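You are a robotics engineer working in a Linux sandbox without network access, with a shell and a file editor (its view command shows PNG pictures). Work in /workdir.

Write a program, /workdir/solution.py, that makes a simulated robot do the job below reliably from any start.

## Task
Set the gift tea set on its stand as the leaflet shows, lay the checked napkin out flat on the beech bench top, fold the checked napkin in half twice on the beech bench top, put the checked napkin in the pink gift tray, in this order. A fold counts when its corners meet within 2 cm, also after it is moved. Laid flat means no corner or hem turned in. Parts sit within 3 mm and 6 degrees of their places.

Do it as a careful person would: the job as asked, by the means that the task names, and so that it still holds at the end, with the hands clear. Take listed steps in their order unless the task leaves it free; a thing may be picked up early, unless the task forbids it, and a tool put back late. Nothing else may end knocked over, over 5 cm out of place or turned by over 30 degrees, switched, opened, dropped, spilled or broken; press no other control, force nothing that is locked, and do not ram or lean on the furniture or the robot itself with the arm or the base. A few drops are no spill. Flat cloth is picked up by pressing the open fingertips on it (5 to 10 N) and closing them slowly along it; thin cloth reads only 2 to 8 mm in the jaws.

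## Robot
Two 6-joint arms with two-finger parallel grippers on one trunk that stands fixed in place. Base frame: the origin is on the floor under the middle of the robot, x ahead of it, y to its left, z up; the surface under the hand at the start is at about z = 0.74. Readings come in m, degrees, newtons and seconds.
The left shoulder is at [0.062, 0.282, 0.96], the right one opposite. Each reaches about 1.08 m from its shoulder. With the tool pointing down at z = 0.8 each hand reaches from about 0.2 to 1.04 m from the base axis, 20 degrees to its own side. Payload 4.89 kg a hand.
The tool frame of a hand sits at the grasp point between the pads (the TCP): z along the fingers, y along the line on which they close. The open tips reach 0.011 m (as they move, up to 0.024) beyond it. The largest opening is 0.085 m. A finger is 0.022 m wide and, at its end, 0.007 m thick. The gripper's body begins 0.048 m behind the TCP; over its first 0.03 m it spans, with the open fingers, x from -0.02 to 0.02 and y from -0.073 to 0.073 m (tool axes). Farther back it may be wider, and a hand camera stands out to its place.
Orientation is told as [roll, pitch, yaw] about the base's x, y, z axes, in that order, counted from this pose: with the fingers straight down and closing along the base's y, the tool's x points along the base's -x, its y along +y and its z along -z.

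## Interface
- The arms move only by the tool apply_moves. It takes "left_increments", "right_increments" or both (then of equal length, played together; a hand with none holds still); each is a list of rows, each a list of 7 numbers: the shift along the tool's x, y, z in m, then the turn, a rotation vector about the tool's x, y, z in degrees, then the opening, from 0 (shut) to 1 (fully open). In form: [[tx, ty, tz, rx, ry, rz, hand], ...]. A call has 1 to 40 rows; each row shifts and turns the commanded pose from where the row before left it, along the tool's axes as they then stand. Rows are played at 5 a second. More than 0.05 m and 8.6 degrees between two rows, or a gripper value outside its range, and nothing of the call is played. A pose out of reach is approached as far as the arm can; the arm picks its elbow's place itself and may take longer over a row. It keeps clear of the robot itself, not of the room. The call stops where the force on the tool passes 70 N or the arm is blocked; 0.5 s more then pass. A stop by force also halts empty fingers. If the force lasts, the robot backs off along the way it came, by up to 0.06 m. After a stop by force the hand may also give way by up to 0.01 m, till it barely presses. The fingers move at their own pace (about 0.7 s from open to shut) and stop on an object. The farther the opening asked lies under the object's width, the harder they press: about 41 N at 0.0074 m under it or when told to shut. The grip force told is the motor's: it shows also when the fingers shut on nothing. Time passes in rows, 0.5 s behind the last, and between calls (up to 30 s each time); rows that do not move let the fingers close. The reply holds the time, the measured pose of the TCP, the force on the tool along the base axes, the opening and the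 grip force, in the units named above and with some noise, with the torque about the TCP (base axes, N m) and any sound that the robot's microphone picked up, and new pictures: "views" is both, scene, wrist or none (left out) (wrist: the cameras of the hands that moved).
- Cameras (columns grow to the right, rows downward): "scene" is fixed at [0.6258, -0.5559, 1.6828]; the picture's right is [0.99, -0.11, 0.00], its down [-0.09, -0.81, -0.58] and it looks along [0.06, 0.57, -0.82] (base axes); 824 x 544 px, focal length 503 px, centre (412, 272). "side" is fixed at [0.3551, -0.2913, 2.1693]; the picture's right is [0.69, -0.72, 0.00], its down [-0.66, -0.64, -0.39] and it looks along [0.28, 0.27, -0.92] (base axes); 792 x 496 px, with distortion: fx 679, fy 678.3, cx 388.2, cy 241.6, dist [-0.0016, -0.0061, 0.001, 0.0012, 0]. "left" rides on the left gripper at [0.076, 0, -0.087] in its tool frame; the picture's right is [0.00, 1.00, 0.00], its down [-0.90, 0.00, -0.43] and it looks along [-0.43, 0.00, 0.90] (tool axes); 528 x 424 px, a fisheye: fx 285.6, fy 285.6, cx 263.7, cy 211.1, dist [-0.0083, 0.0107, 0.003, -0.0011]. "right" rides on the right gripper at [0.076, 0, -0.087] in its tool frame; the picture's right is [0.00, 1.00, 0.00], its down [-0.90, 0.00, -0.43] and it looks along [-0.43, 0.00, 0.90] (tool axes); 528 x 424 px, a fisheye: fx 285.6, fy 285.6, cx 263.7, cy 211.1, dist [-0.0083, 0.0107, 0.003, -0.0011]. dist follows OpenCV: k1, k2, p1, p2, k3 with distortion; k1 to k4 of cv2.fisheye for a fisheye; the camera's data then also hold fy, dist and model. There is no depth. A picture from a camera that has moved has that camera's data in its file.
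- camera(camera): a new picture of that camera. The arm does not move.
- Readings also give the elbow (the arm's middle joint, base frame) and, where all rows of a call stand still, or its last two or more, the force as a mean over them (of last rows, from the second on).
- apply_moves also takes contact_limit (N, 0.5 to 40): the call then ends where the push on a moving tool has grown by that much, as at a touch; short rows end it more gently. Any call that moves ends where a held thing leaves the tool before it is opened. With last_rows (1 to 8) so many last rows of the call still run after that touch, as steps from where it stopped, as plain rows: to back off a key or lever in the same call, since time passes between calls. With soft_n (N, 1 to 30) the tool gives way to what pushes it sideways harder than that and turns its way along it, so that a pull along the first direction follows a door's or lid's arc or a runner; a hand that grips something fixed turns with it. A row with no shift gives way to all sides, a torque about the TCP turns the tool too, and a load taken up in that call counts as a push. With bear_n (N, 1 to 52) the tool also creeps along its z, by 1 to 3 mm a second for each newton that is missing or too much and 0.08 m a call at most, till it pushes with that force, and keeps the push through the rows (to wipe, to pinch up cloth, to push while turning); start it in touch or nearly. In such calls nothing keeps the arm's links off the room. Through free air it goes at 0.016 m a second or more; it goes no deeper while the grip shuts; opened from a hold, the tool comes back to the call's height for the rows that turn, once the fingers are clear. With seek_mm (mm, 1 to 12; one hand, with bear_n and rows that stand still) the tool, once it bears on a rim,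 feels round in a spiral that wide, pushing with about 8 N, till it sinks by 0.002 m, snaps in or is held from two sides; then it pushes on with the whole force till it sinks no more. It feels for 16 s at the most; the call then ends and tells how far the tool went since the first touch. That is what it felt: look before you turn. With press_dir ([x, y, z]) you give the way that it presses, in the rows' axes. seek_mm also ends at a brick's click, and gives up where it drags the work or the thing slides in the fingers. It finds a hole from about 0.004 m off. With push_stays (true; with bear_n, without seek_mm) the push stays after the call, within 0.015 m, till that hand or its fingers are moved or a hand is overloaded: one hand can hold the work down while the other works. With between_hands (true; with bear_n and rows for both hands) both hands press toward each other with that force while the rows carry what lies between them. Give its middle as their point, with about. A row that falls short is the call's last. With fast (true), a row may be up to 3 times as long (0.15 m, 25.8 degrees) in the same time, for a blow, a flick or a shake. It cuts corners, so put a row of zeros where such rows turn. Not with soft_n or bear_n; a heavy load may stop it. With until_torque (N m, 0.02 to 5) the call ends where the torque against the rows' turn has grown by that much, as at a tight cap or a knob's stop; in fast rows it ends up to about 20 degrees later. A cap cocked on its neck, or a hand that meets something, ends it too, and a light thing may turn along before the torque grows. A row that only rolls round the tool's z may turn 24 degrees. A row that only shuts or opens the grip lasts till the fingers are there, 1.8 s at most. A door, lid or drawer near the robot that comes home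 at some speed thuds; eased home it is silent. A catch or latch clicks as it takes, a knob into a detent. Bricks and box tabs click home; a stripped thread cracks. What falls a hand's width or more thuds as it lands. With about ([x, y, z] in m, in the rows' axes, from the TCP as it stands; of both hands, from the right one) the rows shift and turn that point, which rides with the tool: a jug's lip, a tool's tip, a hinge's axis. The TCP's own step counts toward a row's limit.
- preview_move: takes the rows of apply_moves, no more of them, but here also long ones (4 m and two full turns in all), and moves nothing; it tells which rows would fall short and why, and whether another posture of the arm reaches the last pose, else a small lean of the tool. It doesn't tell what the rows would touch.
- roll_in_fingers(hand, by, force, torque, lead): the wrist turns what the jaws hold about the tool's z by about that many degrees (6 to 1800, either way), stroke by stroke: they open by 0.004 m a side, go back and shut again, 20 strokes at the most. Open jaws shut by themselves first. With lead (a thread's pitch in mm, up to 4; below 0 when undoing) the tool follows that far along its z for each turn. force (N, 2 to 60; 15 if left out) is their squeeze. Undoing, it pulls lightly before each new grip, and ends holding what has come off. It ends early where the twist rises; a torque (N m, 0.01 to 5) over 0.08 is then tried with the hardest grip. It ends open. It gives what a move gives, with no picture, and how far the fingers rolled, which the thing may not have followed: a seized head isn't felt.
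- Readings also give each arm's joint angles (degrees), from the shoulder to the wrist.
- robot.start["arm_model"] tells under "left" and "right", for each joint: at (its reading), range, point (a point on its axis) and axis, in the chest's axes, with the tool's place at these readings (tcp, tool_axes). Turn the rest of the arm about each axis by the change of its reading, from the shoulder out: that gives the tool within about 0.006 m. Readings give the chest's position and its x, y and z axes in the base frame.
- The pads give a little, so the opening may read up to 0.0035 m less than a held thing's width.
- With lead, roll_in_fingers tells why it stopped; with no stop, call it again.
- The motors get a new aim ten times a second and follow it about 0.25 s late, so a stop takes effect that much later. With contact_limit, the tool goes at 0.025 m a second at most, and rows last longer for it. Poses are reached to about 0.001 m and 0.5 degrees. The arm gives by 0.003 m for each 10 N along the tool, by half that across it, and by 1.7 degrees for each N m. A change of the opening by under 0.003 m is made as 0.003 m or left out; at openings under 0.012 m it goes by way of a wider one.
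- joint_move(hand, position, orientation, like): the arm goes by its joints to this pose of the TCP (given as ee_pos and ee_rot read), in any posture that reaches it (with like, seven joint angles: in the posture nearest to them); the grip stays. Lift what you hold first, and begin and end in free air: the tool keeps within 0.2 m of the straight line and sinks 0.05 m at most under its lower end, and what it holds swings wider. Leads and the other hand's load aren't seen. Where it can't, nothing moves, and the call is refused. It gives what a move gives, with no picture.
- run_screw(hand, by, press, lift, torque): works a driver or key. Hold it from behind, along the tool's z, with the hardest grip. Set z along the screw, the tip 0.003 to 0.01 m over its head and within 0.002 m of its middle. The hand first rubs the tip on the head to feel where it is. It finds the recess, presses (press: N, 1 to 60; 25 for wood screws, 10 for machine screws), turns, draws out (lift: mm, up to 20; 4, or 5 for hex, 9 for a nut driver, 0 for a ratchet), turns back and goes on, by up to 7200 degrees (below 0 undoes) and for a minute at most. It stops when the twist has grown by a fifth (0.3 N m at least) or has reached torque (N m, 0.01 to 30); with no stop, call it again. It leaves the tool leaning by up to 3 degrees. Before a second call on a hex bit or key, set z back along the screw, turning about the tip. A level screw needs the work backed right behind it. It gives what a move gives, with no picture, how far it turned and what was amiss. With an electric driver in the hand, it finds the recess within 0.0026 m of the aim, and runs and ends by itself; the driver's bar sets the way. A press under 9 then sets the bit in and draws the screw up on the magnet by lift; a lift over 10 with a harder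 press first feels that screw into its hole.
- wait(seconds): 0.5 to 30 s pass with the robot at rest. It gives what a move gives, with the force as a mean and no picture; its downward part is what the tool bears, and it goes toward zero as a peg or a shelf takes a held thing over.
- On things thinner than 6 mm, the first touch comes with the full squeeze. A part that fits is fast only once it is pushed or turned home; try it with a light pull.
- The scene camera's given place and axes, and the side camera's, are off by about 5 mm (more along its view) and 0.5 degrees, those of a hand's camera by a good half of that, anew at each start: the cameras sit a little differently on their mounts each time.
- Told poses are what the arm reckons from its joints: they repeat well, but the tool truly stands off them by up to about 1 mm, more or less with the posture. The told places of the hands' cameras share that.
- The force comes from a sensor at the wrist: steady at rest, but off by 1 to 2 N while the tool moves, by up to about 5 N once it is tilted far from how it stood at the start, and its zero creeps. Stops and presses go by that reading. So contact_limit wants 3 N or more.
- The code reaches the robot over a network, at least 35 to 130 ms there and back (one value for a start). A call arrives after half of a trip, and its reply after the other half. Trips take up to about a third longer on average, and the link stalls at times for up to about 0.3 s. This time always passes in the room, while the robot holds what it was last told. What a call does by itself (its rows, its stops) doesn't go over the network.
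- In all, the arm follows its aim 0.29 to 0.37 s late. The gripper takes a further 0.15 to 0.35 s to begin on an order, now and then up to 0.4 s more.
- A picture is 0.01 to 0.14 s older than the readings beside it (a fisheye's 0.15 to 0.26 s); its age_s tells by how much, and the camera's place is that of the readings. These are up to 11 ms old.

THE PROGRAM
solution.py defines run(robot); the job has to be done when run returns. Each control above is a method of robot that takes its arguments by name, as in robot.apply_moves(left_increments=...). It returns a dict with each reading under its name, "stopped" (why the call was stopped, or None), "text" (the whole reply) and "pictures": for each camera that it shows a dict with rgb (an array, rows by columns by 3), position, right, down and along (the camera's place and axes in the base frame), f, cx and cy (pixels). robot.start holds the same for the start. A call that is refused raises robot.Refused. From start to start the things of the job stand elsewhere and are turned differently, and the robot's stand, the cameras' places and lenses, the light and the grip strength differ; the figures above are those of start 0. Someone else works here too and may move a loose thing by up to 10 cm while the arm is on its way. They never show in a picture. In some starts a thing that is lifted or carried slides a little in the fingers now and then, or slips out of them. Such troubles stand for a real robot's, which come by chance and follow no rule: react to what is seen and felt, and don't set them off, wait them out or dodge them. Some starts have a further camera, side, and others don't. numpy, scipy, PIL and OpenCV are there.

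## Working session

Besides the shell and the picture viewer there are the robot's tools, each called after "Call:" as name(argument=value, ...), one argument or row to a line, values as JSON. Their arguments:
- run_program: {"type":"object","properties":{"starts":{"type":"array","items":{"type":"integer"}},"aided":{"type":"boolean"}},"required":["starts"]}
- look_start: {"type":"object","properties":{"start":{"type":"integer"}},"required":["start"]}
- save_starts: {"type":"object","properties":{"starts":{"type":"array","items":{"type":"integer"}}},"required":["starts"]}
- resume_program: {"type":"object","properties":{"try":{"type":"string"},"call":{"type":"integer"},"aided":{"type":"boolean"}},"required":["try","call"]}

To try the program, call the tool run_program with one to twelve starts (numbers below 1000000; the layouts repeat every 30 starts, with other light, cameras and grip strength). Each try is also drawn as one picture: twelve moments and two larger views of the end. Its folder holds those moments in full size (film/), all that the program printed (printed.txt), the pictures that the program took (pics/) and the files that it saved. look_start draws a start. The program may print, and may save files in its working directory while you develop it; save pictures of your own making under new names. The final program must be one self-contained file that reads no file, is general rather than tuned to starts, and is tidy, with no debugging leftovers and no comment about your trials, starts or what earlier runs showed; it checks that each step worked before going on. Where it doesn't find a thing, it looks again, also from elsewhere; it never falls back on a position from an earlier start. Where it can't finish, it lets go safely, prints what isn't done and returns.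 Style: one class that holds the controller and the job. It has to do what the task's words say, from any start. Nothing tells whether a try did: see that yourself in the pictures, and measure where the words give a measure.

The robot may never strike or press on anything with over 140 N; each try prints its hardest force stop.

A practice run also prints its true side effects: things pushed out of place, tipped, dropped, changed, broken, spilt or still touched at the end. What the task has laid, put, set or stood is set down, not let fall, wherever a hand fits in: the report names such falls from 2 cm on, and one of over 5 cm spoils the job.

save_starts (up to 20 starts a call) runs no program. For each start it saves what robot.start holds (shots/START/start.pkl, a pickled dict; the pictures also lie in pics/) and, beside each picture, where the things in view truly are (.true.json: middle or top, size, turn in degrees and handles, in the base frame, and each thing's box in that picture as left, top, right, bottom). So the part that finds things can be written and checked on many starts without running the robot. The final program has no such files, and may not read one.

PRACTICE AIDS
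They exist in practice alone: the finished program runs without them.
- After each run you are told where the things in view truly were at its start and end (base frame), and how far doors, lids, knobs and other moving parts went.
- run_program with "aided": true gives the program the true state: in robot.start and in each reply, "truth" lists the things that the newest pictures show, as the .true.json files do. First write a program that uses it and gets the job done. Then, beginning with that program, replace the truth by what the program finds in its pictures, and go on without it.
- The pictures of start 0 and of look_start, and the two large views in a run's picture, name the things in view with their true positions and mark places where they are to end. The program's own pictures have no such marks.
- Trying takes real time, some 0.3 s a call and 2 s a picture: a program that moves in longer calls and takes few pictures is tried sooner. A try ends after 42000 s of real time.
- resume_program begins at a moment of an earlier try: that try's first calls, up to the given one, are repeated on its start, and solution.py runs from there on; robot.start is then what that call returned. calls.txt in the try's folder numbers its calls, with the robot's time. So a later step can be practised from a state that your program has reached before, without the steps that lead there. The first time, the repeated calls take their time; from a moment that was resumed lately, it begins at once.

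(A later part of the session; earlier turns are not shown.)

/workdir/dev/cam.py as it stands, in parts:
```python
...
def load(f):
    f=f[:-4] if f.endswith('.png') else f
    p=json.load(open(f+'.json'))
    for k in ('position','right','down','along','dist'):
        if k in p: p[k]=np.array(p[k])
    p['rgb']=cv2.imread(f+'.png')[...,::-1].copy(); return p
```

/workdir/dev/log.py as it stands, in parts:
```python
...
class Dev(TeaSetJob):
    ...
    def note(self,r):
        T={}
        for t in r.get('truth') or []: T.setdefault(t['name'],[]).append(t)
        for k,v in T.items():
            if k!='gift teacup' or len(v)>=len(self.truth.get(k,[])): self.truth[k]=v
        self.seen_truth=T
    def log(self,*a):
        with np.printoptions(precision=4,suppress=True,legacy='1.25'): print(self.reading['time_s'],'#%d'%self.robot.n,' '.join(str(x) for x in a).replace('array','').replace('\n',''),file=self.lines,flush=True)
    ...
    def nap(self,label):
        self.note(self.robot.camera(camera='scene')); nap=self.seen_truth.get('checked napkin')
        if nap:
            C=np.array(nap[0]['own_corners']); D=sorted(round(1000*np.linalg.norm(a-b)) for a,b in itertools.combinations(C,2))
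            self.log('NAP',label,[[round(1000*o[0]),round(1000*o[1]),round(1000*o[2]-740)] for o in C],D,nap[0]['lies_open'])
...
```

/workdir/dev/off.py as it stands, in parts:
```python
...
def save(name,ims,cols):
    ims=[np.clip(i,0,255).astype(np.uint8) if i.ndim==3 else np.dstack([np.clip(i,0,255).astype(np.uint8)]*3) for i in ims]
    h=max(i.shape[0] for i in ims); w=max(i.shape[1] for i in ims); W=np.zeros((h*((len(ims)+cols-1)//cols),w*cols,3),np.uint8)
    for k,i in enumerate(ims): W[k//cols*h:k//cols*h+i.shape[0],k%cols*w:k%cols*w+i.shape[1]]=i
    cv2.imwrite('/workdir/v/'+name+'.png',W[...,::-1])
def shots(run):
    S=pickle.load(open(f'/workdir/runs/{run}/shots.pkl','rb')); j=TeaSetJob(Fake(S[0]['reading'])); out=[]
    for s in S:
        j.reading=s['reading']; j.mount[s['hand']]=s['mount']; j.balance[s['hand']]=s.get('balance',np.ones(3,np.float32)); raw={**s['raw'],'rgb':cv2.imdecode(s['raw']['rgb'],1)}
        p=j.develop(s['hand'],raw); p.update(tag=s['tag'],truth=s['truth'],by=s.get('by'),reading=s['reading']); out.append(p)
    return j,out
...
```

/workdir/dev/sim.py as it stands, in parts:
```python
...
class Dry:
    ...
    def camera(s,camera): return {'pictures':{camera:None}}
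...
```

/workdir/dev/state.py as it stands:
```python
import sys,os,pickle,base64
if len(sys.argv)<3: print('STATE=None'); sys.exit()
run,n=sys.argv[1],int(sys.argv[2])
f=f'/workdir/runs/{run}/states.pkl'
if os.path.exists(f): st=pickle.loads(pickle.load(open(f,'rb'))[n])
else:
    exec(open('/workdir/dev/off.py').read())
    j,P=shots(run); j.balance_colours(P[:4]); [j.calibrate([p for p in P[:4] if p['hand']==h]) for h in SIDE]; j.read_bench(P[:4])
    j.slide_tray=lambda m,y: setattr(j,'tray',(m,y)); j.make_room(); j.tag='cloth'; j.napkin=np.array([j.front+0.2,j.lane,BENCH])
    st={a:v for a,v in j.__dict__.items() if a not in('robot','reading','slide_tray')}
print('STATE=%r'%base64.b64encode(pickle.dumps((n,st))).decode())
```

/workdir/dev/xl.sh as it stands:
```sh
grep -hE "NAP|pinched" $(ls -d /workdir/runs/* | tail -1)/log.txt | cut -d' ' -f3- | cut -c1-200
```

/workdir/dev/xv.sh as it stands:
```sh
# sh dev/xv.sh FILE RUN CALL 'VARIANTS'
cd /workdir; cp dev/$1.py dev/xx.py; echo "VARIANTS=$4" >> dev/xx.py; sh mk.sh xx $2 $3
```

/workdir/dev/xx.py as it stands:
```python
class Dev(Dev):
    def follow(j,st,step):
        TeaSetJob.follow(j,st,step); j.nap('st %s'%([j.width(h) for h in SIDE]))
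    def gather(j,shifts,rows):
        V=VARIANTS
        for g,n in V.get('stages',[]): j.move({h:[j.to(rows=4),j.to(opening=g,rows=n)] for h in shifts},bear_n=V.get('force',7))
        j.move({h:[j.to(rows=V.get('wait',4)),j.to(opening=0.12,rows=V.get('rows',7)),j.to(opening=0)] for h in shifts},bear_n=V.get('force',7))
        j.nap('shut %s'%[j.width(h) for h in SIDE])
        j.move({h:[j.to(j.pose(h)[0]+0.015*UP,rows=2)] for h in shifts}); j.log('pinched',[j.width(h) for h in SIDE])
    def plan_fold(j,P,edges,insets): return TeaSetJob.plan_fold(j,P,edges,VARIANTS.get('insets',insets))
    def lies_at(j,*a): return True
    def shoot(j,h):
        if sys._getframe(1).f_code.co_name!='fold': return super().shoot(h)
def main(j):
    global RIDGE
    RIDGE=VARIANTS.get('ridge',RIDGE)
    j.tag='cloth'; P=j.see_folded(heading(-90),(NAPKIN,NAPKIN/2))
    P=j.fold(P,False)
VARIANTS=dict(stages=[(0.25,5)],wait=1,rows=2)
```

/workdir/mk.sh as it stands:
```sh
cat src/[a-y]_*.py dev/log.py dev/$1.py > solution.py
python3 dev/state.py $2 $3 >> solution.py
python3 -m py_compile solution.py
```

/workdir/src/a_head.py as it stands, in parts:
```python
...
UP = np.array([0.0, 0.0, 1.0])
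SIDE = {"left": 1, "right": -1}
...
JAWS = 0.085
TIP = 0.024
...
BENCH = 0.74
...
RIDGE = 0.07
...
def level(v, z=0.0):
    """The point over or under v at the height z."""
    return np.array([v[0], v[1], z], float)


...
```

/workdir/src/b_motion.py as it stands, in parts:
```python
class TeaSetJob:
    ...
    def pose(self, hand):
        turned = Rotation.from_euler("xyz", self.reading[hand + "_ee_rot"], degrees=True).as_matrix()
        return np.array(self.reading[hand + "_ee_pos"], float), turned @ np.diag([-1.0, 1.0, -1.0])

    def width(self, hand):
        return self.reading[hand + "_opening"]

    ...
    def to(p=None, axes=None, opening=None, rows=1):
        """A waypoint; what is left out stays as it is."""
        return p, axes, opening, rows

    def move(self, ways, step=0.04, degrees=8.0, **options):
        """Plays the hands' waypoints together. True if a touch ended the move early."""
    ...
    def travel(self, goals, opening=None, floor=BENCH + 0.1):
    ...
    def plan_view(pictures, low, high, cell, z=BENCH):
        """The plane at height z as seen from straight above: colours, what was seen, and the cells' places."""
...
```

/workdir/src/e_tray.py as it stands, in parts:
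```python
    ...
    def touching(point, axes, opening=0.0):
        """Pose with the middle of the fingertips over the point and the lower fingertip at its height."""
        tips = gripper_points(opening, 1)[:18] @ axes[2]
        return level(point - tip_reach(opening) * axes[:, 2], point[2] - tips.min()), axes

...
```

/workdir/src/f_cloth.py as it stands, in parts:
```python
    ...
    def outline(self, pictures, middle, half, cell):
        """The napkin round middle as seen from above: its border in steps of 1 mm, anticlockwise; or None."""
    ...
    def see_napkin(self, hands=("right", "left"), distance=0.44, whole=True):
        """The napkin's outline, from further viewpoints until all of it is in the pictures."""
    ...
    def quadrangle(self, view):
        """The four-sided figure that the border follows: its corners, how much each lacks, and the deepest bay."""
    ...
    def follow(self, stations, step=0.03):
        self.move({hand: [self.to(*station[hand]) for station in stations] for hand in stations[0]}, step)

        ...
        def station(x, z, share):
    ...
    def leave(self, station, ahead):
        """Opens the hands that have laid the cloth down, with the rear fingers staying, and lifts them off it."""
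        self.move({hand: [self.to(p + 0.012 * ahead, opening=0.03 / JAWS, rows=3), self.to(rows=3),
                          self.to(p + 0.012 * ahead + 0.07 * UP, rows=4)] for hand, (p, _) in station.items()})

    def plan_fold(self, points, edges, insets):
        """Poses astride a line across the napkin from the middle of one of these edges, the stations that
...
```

View /workdir/v/sc.png

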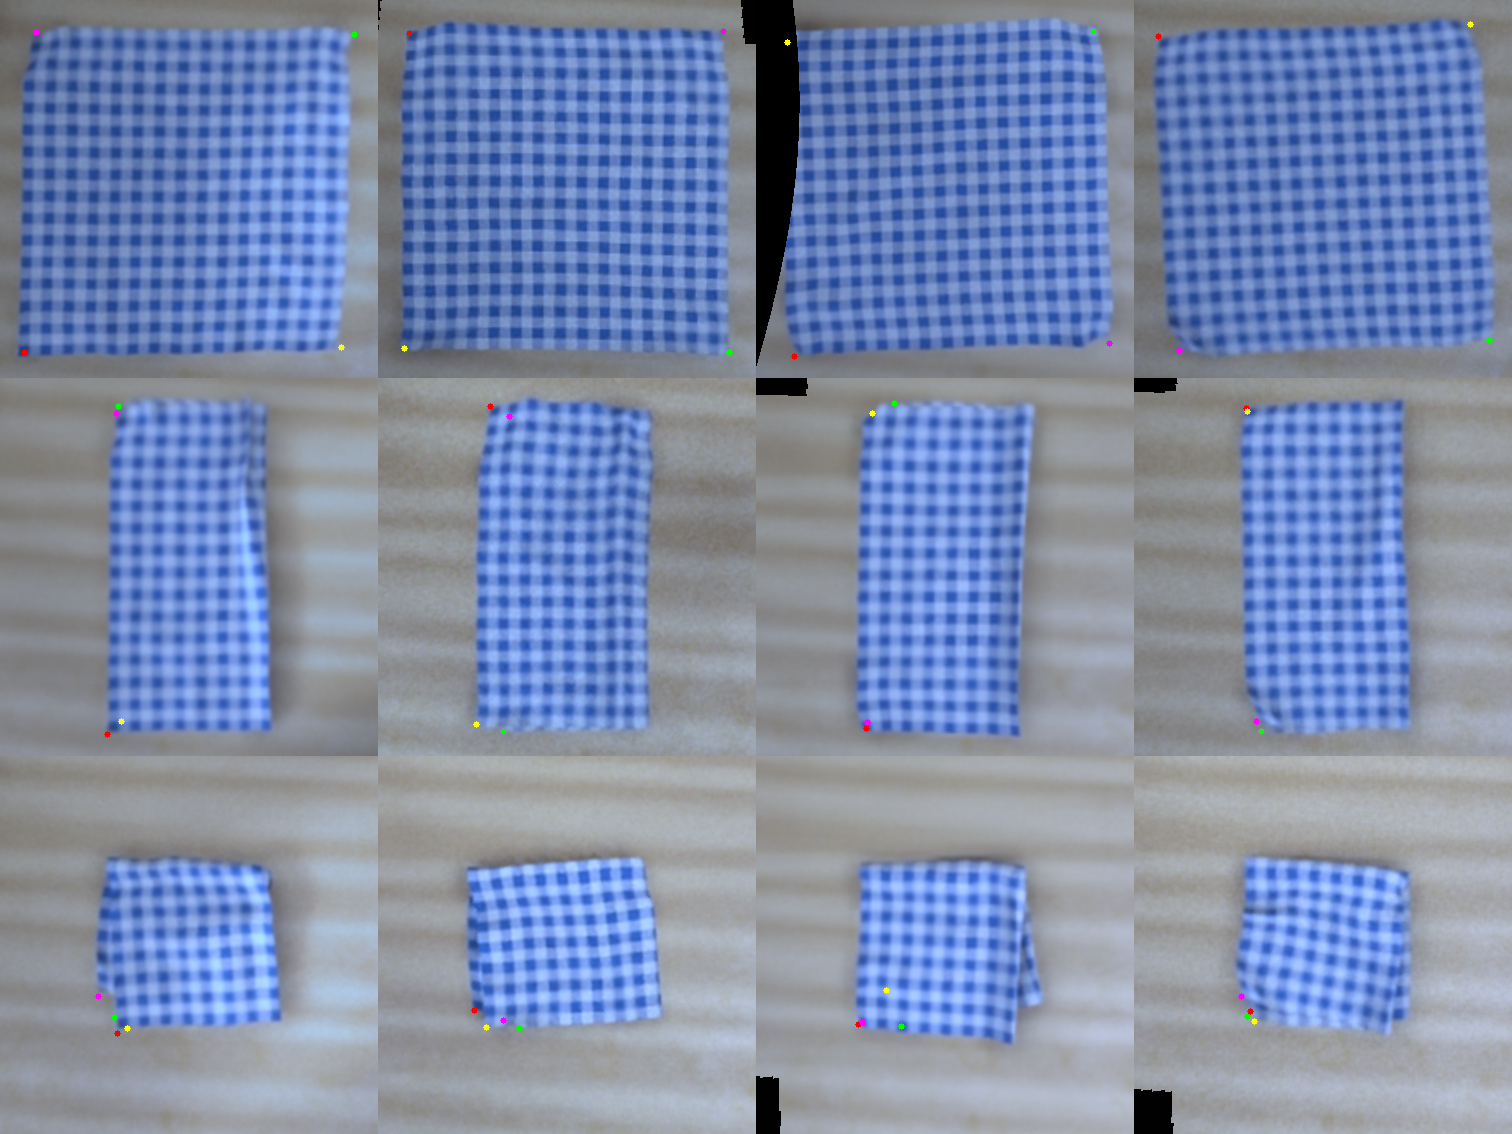

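```bash
cd /workdir && cat > dev/x4.py <<'E'
class Dev(Dev):
    def rel(j,label,ahead,origin=None):
        j.note(j.robot.camera(camera='scene')); nap=j.seen_truth.get('checked napkin')
        if not nap: return
        n=nap[0]; C=np.array(n['own_corners']); s=np.cross(UP,ahead)
        if origin is None: origin=np.mean([j.pose(h)[0]+TIP*j.pose(h)[1][:,2] for h in SIDE],0)
        f=lambda C:' '.join('(%d,%d,%d)'%(1000*(o-origin)@ahead,1000*(o-origin)@s,1000*o[2]-740) for o in C)
        D=sorted(round(1000*np.linalg.norm(a-b)) for a,b in itertools.combinations(C,2))
        j.log('NAP',label,f(C),[d for d in D if d<100],'top',round(1000*n['top_z']-740),[round(j.width(h)*1000,1) for h in SIDE])
    def iron(j,station,ahead,flap,drag):
        op=0.066/JAWS
        def at(p,A,d,z): return j.touching(level(p+TIP*A[:,2]+(d+0.033)*ahead,BENCH+z),A,op)
        j.move({h:[j.to(*at(p,A,0,0.012),op,5),j.to(rows=2),j.to(*at(p,A,flap-0.008,0.009),rows=4)] for h,(p,A) in station.items()})
        j.move({h:[j.to(rows=4),j.to(j.pose(h)[0]+drag*ahead,rows=5)] for h in station},bear_n=5)
        j.move({h:[j.to(j.pose(h)[0]+0.07*UP,rows=5)] for h in station})
    def fold(j,points,first):
        global RIDGE
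        V=VARIANTS[1-first]; RIDGE=V.get('ridge',0.07)
        down,stations,ahead=j.plan_fold(points,*(((0,1),V.get('insets',(0.028,0.028))) if first else ((0,),V.get('insets',(0.02,0.042)))))
        j.travel({h:(p+0.03*UP,A) for h,(p,A) in down.items()},RIDGE/JAWS,BENCH+0.07)
        j.move({h:[j.to(p,rows=3)] for h,(p,_) in down.items()},0.03); j.rel('--down',ahead)
        j.move({h:[j.to(rows=4),j.to(opening=0.12,rows=V.get('rows',6)),j.to(opening=0)] for h in SIDE},bear_n=V.get('force',7)); j.rel('shut',ahead)
        j.follow(stations[:4],0.02); j.move({h:[j.to(rows=3)] for h in SIDE}); j.rel('hang',ahead)
        j.follow(stations[4:],0.015); j.rel('laid',ahead); o=np.mean([j.pose(h)[0]+TIP*j.pose(h)[1][:,2] for h in SIDE],0)
        if V.get('iron'): j.iron(stations[-1],ahead,RIDGE/2,V['iron'])
        else: j.leave(stations[-1],ahead)
        j.rel('left',ahead,o); j.napkin=o
        sh=j.quadrangle(j.see_napkin()); k=np.argmax((sh["points"]+np.roll(sh["points"],-1,0))@ahead)
        j.log('NAP sides',np.roll(sh['sides'],-k).round(3),'lack',np.roll(sh['lack'],-k).round(3),'bay %.3f'%sh['bay'])
        return np.roll(sh['points'],-k,0)
def main(j):
    j.tag='cloth'; P=j.quadrangle(j.see_napkin())['points']
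    P=j.fold(P,True); P=j.fold(P,False)
E
sh dev/xv.sh x4 039_start0 67 '[dict(ridge=0.046,iron=0.025),dict(ridge=0.046,iron=0.025)]'
```

```text
(no output)
```

Call:
resume_program(
  try="039_start0",
  call=67,
  aided=true,
)

```text
start 0: the program ran to its end; ended at 254 s after 37 calls; force stops 0; side effects: ts tray was pushed out of place; picture: runs/040_start0/film.png
truly, at the start (base frame, m): tea set stand middle [0.565, 0.295, 0.747], turned -86.0 degrees; gift teapot middle [0.808, 0.175, 0.757], turned 9.0 degrees; coiled teapot lid middle [0.752, 0.293, 0.759], turned -90.0 degrees; gift teacup middle [0.757, 0.474, 0.756], turned 49.0 degrees; gift teacup middle [0.673, 0.411, 0.764], turned -32.0 degrees; gift teacup middle [0.68, 0.241, 0.764], turned -102.0 degrees; gift teacup middle [0.789, 0.416, 0.764], turned 83.0 degrees; checked napkin middle [0.654, 0.094, 0.761], its own corners [[0.59, 0.073, 0.74], [0.684, 0.013, 0.745], [0.765, 0.105, 0.741], [0.559, 0.181, 0.741]], 34% lying open; beech bench top top [0.83, 0.245, 0.74], turned -90.0 degrees; tray top [0.625, -0.258, 0.744], turned -87.0 degrees; pink gift tray middle [0.625, -0.258, 0.751], turned -87.0 degrees; board of tea things middle [0.72, 0.345, 0.746], turned -90.0 degrees
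truly, at the end (base frame, m): tea set stand middle [0.565, 0.295, 0.747], turned -86.0 degrees; gift teapot middle [0.815, 0.181, 0.756], turned 11.0 degrees; coiled teapot lid middle [0.752, 0.293, 0.759], turned -90.0 degrees; gift teacup middle [0.757, 0.474, 0.756], turned 49.0 degrees; gift teacup middle [0.673, 0.411, 0.764], turned -32.0 degrees; gift teacup middle [0.68, 0.241, 0.764], turned -102.0 degrees; gift teacup middle [0.789, 0.416, 0.764], turned 83.0 degrees; checked napkin middle [0.69, -0.047, 0.744], its own corners [[0.604, 0.03, 0.745], [0.607, 0.017, 0.741], [0.614, -0.015, 0.741], [0.633, -0.006, 0.741]], 28% lying open; beech bench top top [0.83, 0.245, 0.74], turned -90.0 degrees; tray top [1.005, -0.245, 0.744], turned -90.0 degrees; board of tea things middle [0.72, 0.345, 0.746], turned -90.0 degrees
```

```bash
cd /workdir && sh dev/xl.sh
```

```text
NAP --down (-144,-144,9) (140,-140,1) (152,141,8) (-133,143,1) [] top 11 [45.3, 45.9]
NAP shut (-132,-140,9) (122,-137,1) (130,147,8) (-108,147,1) [] top 20 [2.1, 2.4]
NAP hang (0,-138,58) (13,-132,63) (26,147,67) (-6,139,81) [15, 37] top 205 [2.1, 2.4]
NAP laid (-134,-138,7) (-118,-128,1) (-98,160,1) (-108,149,1) [15, 20] top 24 [2.1, 2.4]
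NAP left (-107,-134,6) (-97,-125,1) (-71,161,1) (-74,152,3) [10, 14] top 22 [65.7, 66.0]
NAP sides [0.289 0.141 0.301 0.151] lack [0.    0.007 0.014 0.003] bay 0.004
NAP --down (-142,95,6) (-133,85,1) (153,59,1) (144,62,3) [10, 14] top 22 [46.5, 45.9]
NAP shut (-124,94,5) (-114,83,1) (134,55,1) (123,57,5) [12, 15] top 23 [7.2, 3.9]
NAP hang (-5,82,64) (6,67,61) (8,45,62) (11,45,76) [14, 19, 22, 27, 40, 42] top 211 [2.7, 3.3]
NAP laid (-123,88,5) (-121,73,1) (-112,43,1) (-92,50,0) [16, 21, 31, 37, 46, 49] top 27 [3.3, 3.3]
NAP left (-93,83,5) (-90,70,1) (-83,38,1) (-64,47,1) [14, 21, 33, 35, 46, 46] top 29 [66.0, 66.3]
NAP sides [0.145 0.151 0.166 0.162] lack [0.007 0.001 0.    0.016] bay 0.013
```

```bash
cd /workdir && cat > dev/t_x4.py <<'E'
exec(open('/workdir/dev/off.py').read())
run=sys.argv[1]; j,P=shots(run); j.front=0.2; j.right_edge=-1; ims=[]
for p in P:
    n=p['truth'].get('checked napkin')
    C=np.array(n[0]['own_corners']); c=np.array(n[0]['centre']); h=0.175
    im,_,_=j.plan_view([p],c-h,c+h,0.0009,BENCH+0.002); im=np.ascontiguousarray(np.clip(im[::-1,::-1]*190/np.percentile(im,90),0,255).astype(np.uint8))
    px=lambda o:(int((c[1]+h-o[1])/0.0009),int((c[0]+h-o[0])/0.0009))
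    for k,o in enumerate(C): cv2.circle(im,px(o),3,[(255,0,0),(255,255,0),(0,255,0),(255,0,255)][k],-1)
    sh=j.quadrangle(j.outline([p],c,0.3,0.00125))
    if sh: cv2.polylines(im,[np.array([px(o) for o in sh['points']])],True,(255,128,0),1)
    ims.append(im)
for f in sorted(glob.glob(f'/workdir/runs/{run}/pics/*_scene.png'))[:0 if len(sys.argv)>2 else 99]:
    J=json.load(open(f[:-3]+'json')); im=cv2.imread(f)[...,::-1]
    q=c+[0,0,0.03]-np.array(J['position']); u=J['cx']+J['f']*(q@J['right'])/(q@J['along']); v=J['cy']+J['f']*(q@J['down'])/(q@J['along'])
    ims.append(cv2.resize(cv2.getRectSubPix(np.ascontiguousarray(im),(194,194),(u,v)),None,fx=2,fy=2,interpolation=cv2.INTER_CUBIC))
save('sc',ims,4)
E
python3 dev/t_x4.py 040_start0
```

```text
(no output)
```

View /workdir/v/sc.png

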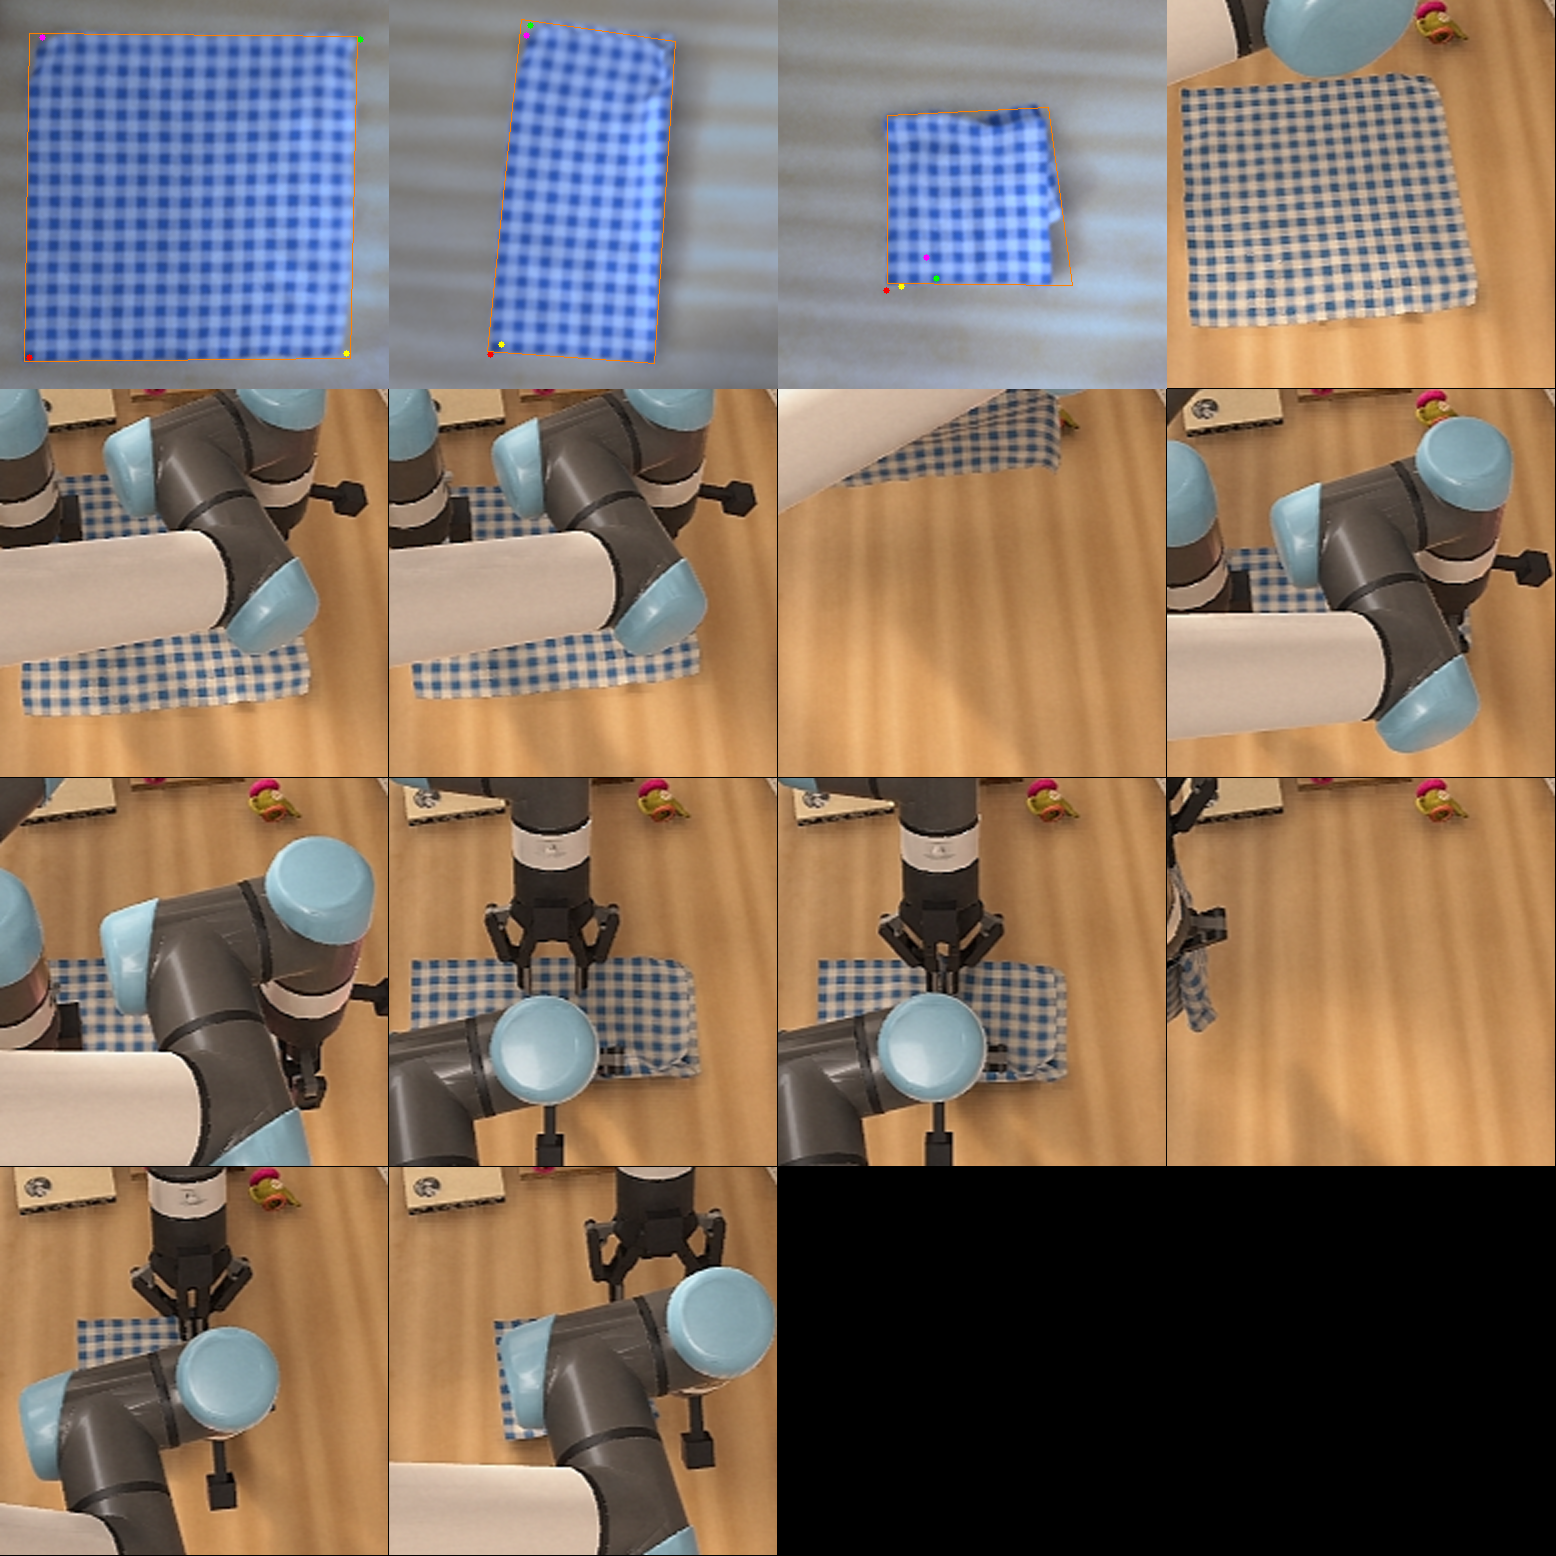

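```bash
cd /workdir && for s in 8 11 22 25 0 24 7; do echo == $s; grep -hE "NAP" runs/028_start$s/log.txt | cut -d' ' -f2,4- | sed 's/, /,/g' | cut -c1-160; done; python3 - <<'E'
exec(open('/workdir/dev/off.py').read())
ims=[]
for run in ['028_start8','028_start11','028_start22','028_start25']:
    j,P=shots(run); ks=[i for i,p in enumerate(P) if p['by'][:3]==['look','see_napkin','main']]
    for p in [P[k] for k in (ks[0],ks[1],ks[2],ks[3])]:
        n=p['truth'].get('checked napkin')
        C=np.array(n[0]['own_corners']); c=np.array(n[0]['centre']); h=0.165
        im,_,_=j.plan_view([p],c-h,c+h,0.001,BENCH+0.002); im=np.ascontiguousarray(np.clip(im[::-1,::-1]*190/np.percentile(im,90),0,255).astype(np.uint8))
        for k,o in enumerate(C): cv2.circle(im,(int((c[1]+h-o[1])/0.001),int((c[0]+h-o[0])/0.001)),3,[(255,0,0),(255,255,0),(0,255,0),(255,0,255)][k],-1)
        ims.append(im)
save('sc',ims,4)
E
```

```text
== 8
#177 flat [[442,-202,1],[446,72,1],[725,85,6],[728,-199,6]] [274,279,284,286,391,403] 0.97
#186 released 2 [[445,90,18],[443,76,5],[727,82,5],[716,81,12]] [13,19,271,273,282,284] 0.5
#198 settled [[438,94,6],[444,78,1],[725,79,2],[726,91,1]] [12,18,281,282,287,288] 0.49
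#210 released 1 [[724,82,2],[579,-27,1],[719,80,2],[721,88,1]] [5,7,8,176,181,183] 0.27
#222 settled [[744,61,2],[608,-54,3],[739,57,1],[741,65,1]] [5,6,8,172,178,178] 0.26
== 11
#137 flat [[780,-148,1],[499,-144,1],[489,133,11],[780,129,8]] [277,277,281,291,392,405] 0.97
#146 released 3 [[486,-149,11],[507,-146,1],[487,135,4],[482,130,2]] [7,23,277,279,282,284] 0.51
#159 settled [[481,-131,7],[503,-128,1],[464,152,3],[455,149,1]] [10,23,281,281,283,284] 0.52
#170 released 0 [[484,-126,7],[506,-122,1],[538,5,18],[507,-121,17]] [16,23,26,130,132,142] 0.26
#184 settled [[512,-149,2],[534,-144,1],[552,-31,13],[525,-167,6]] [23,23,25,115,125,139] 0.26
#204 loaded [[729,-286,5],[760,-288,5],[780,-217,13],[736,-340,13]] [31,55,58,74,86,131] 0.22
#218 end [[541,-185,5],[565,-202,5],[620,-151,13],[518,-235,14]] [29,56,58,75,86,132] 0.22
== 22
#98 flat [[628,-1,5],[623,-284,5],[335,-276,1],[348,9,8]] [280,283,285,288,402,402] 1.0
#107 released 1 [[628,1,4],[624,-3,12],[360,10,17],[346,-2,10]] [10,20,264,268,278,282] 0.51
#119 settled [[628,0,1],[633,5,1],[348,12,4],[346,-2,6]] [7,14,280,282,285,287] 0.51
#131 released 0 [[622,1,2],[625,7,2],[639,3,6],[507,-65,33]] [7,15,18,136,142,151] 0.26
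#144 settled [[635,-19,2],[636,-15,1],[659,-20,5],[531,-76,13]] [4,24,24,119,122,140] 0.26
== 25
#120 flat [[733,116,3],[736,-166,1],[452,-174,5],[453,105,12]] [279,280,282,284,392,404] 0.99
#129 released 2 [[733,115,2],[719,102,13],[451,108,1],[452,100,10]] [12,22,267,268,282,282] 0.5
#141 settled [[733,114,2],[734,117,8],[453,111,1],[452,100,6]] [7,12,280,281,281,283] 0.49
#153 released 1 [[730,117,1],[729,117,14],[723,99,24],[744,76,4]] [13,21,30,37,43,45] 0.24
#165 settled [[779,98,2],[775,101,13],[777,83,24],[787,61,1]] [12,21,27,33,38,43] 0.24
#186 loaded [[646,-115,5],[665,-129,6],[671,-110,15],[664,-119,6]] [10,15,18,22,24,27] 0.25
#200 end [[654,-48,5],[671,-65,6],[679,-47,15],[671,-54,6]] [11,14,18,22,24,27] 0.26
== 0
#115 flat [[791,88,1],[797,-188,9],[517,-210,1],[509,71,9]] [276,281,281,283,387,405] 0.98
#124 released 3 [[511,74,10],[519,-203,8],[515,-212,1],[512,71,5]] [6,12,274,277,283,286] 0.5
#137 settled [[514,73,6],[514,-206,1],[516,-209,1],[514,68,2]] [4,6,274,277,279,282] 0.5
== 24
#94 flat [[762,117,1],[783,-164,13],[498,-189,11],[481,87,2]] [277,282,283,286,393,404] 0.99
#103 released 3 [[485,93,16],[502,-188,11],[501,-190,9],[486,88,1]] [3,16,277,279,282,284] 0.51
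#116 settled [[483,94,4],[501,-187,5],[504,-187,1],[484,90,1]] [5,5,278,278,282,282] 0.5
== 7
#235 flat [[506,-170,2],[784,-145,9],[776,130,1],[492,116,1]] [275,279,284,286,392,404] 0.97
#244 released 3 [[509,-165,1],[512,-159,13],[488,106,13],[498,121,1]] [14,22,266,272,281,286] 0.48
#257 settled [[497,-164,1],[489,-165,2],[478,112,11],[492,117,1]] [8,18,277,277,281,282] 0.49
```

View /workdir/v/sc.png

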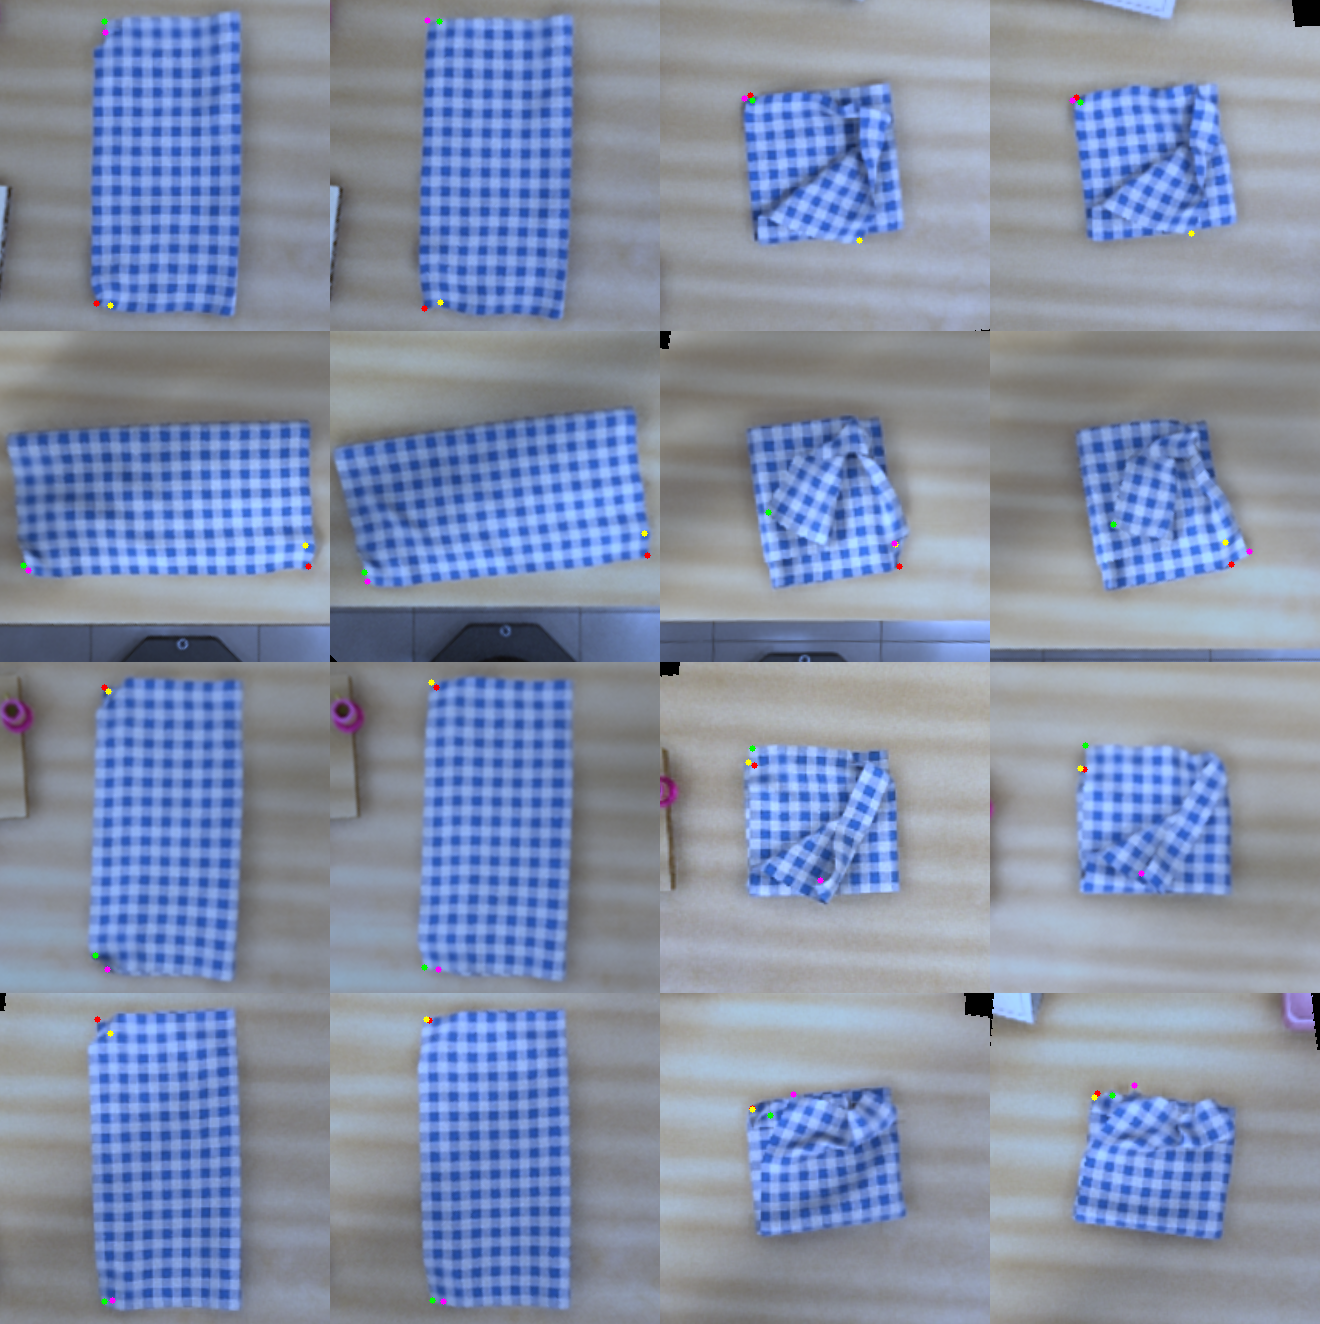

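```bash
cd /workdir && ls && wc -l src/* dev/* 2>/dev/null | tail -80 && cat mk.sh
```

```text
__pycache__
dev
lg.sh
mk.sh
mont.py
pics
runs
shots
solution.py
src
start0
truth.py
v
   206 src/a_head.py
   237 src/b_motion.py
   145 src/c_scene.py
    56 src/e_tray.py
   505 src/f_cloth.py
    74 dev/base.py
    82 dev/base2.py
    23 dev/cam.py
    14 dev/e1.py
    14 dev/e10.py
    22 dev/e11.py
    26 dev/e2.py
    11 dev/e3.py
    14 dev/e4.py
    18 dev/e5.py
    35 dev/e6.py
    30 dev/e7.py
    17 dev/e8.py
    25 dev/e9.py
   500 dev/f_cloth_arcfold.txt
    35 dev/kin.py
    48 dev/log.py
    15 dev/m1.py
     4 dev/m2.py
    33 dev/m3.py
    11 dev/m4.py
     7 dev/m5.py
    21 dev/off.py
    16 dev/sim.py
    11 dev/state.py
    16 dev/t_after.py
    40 dev/t_cal.py
    25 dev/t_dry.py
    38 dev/t_fing.py
    18 dev/t_first.py
    11 dev/t_fold.py
    15 dev/t_fold2.py
    14 dev/t_fold3.py
    15 dev/t_fold4.py
    13 dev/t_folded.py
    14 dev/t_home.py
    18 dev/t_load.py
    24 dev/t_mask.py
    32 dev/t_pair.py
    19 dev/t_pair0.py
     8 dev/t_peek.py
    22 dev/t_ridge.py
    13 dev/t_sc.py
    28 dev/t_seat.py
    15 dev/t_seq.py
     7 dev/t_survey.py
    22 dev/t_tips.py
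    21 dev/t_why.py
    16 dev/t_x4.py
     9 dev/tools.py
    25 dev/x1.py
     2 dev/x1v.sh
    33 dev/x2.py
    18 dev/x3.py
    33 dev/x4.py
     1 dev/xl.sh
     2 dev/xv.sh
    34 dev/xx.py
  2876 total
cat src/[a-y]_*.py dev/log.py dev/$1.py > solution.py
python3 dev/state.py $2 $3 >> solution.py
python3 -m py_compile solution.py
```

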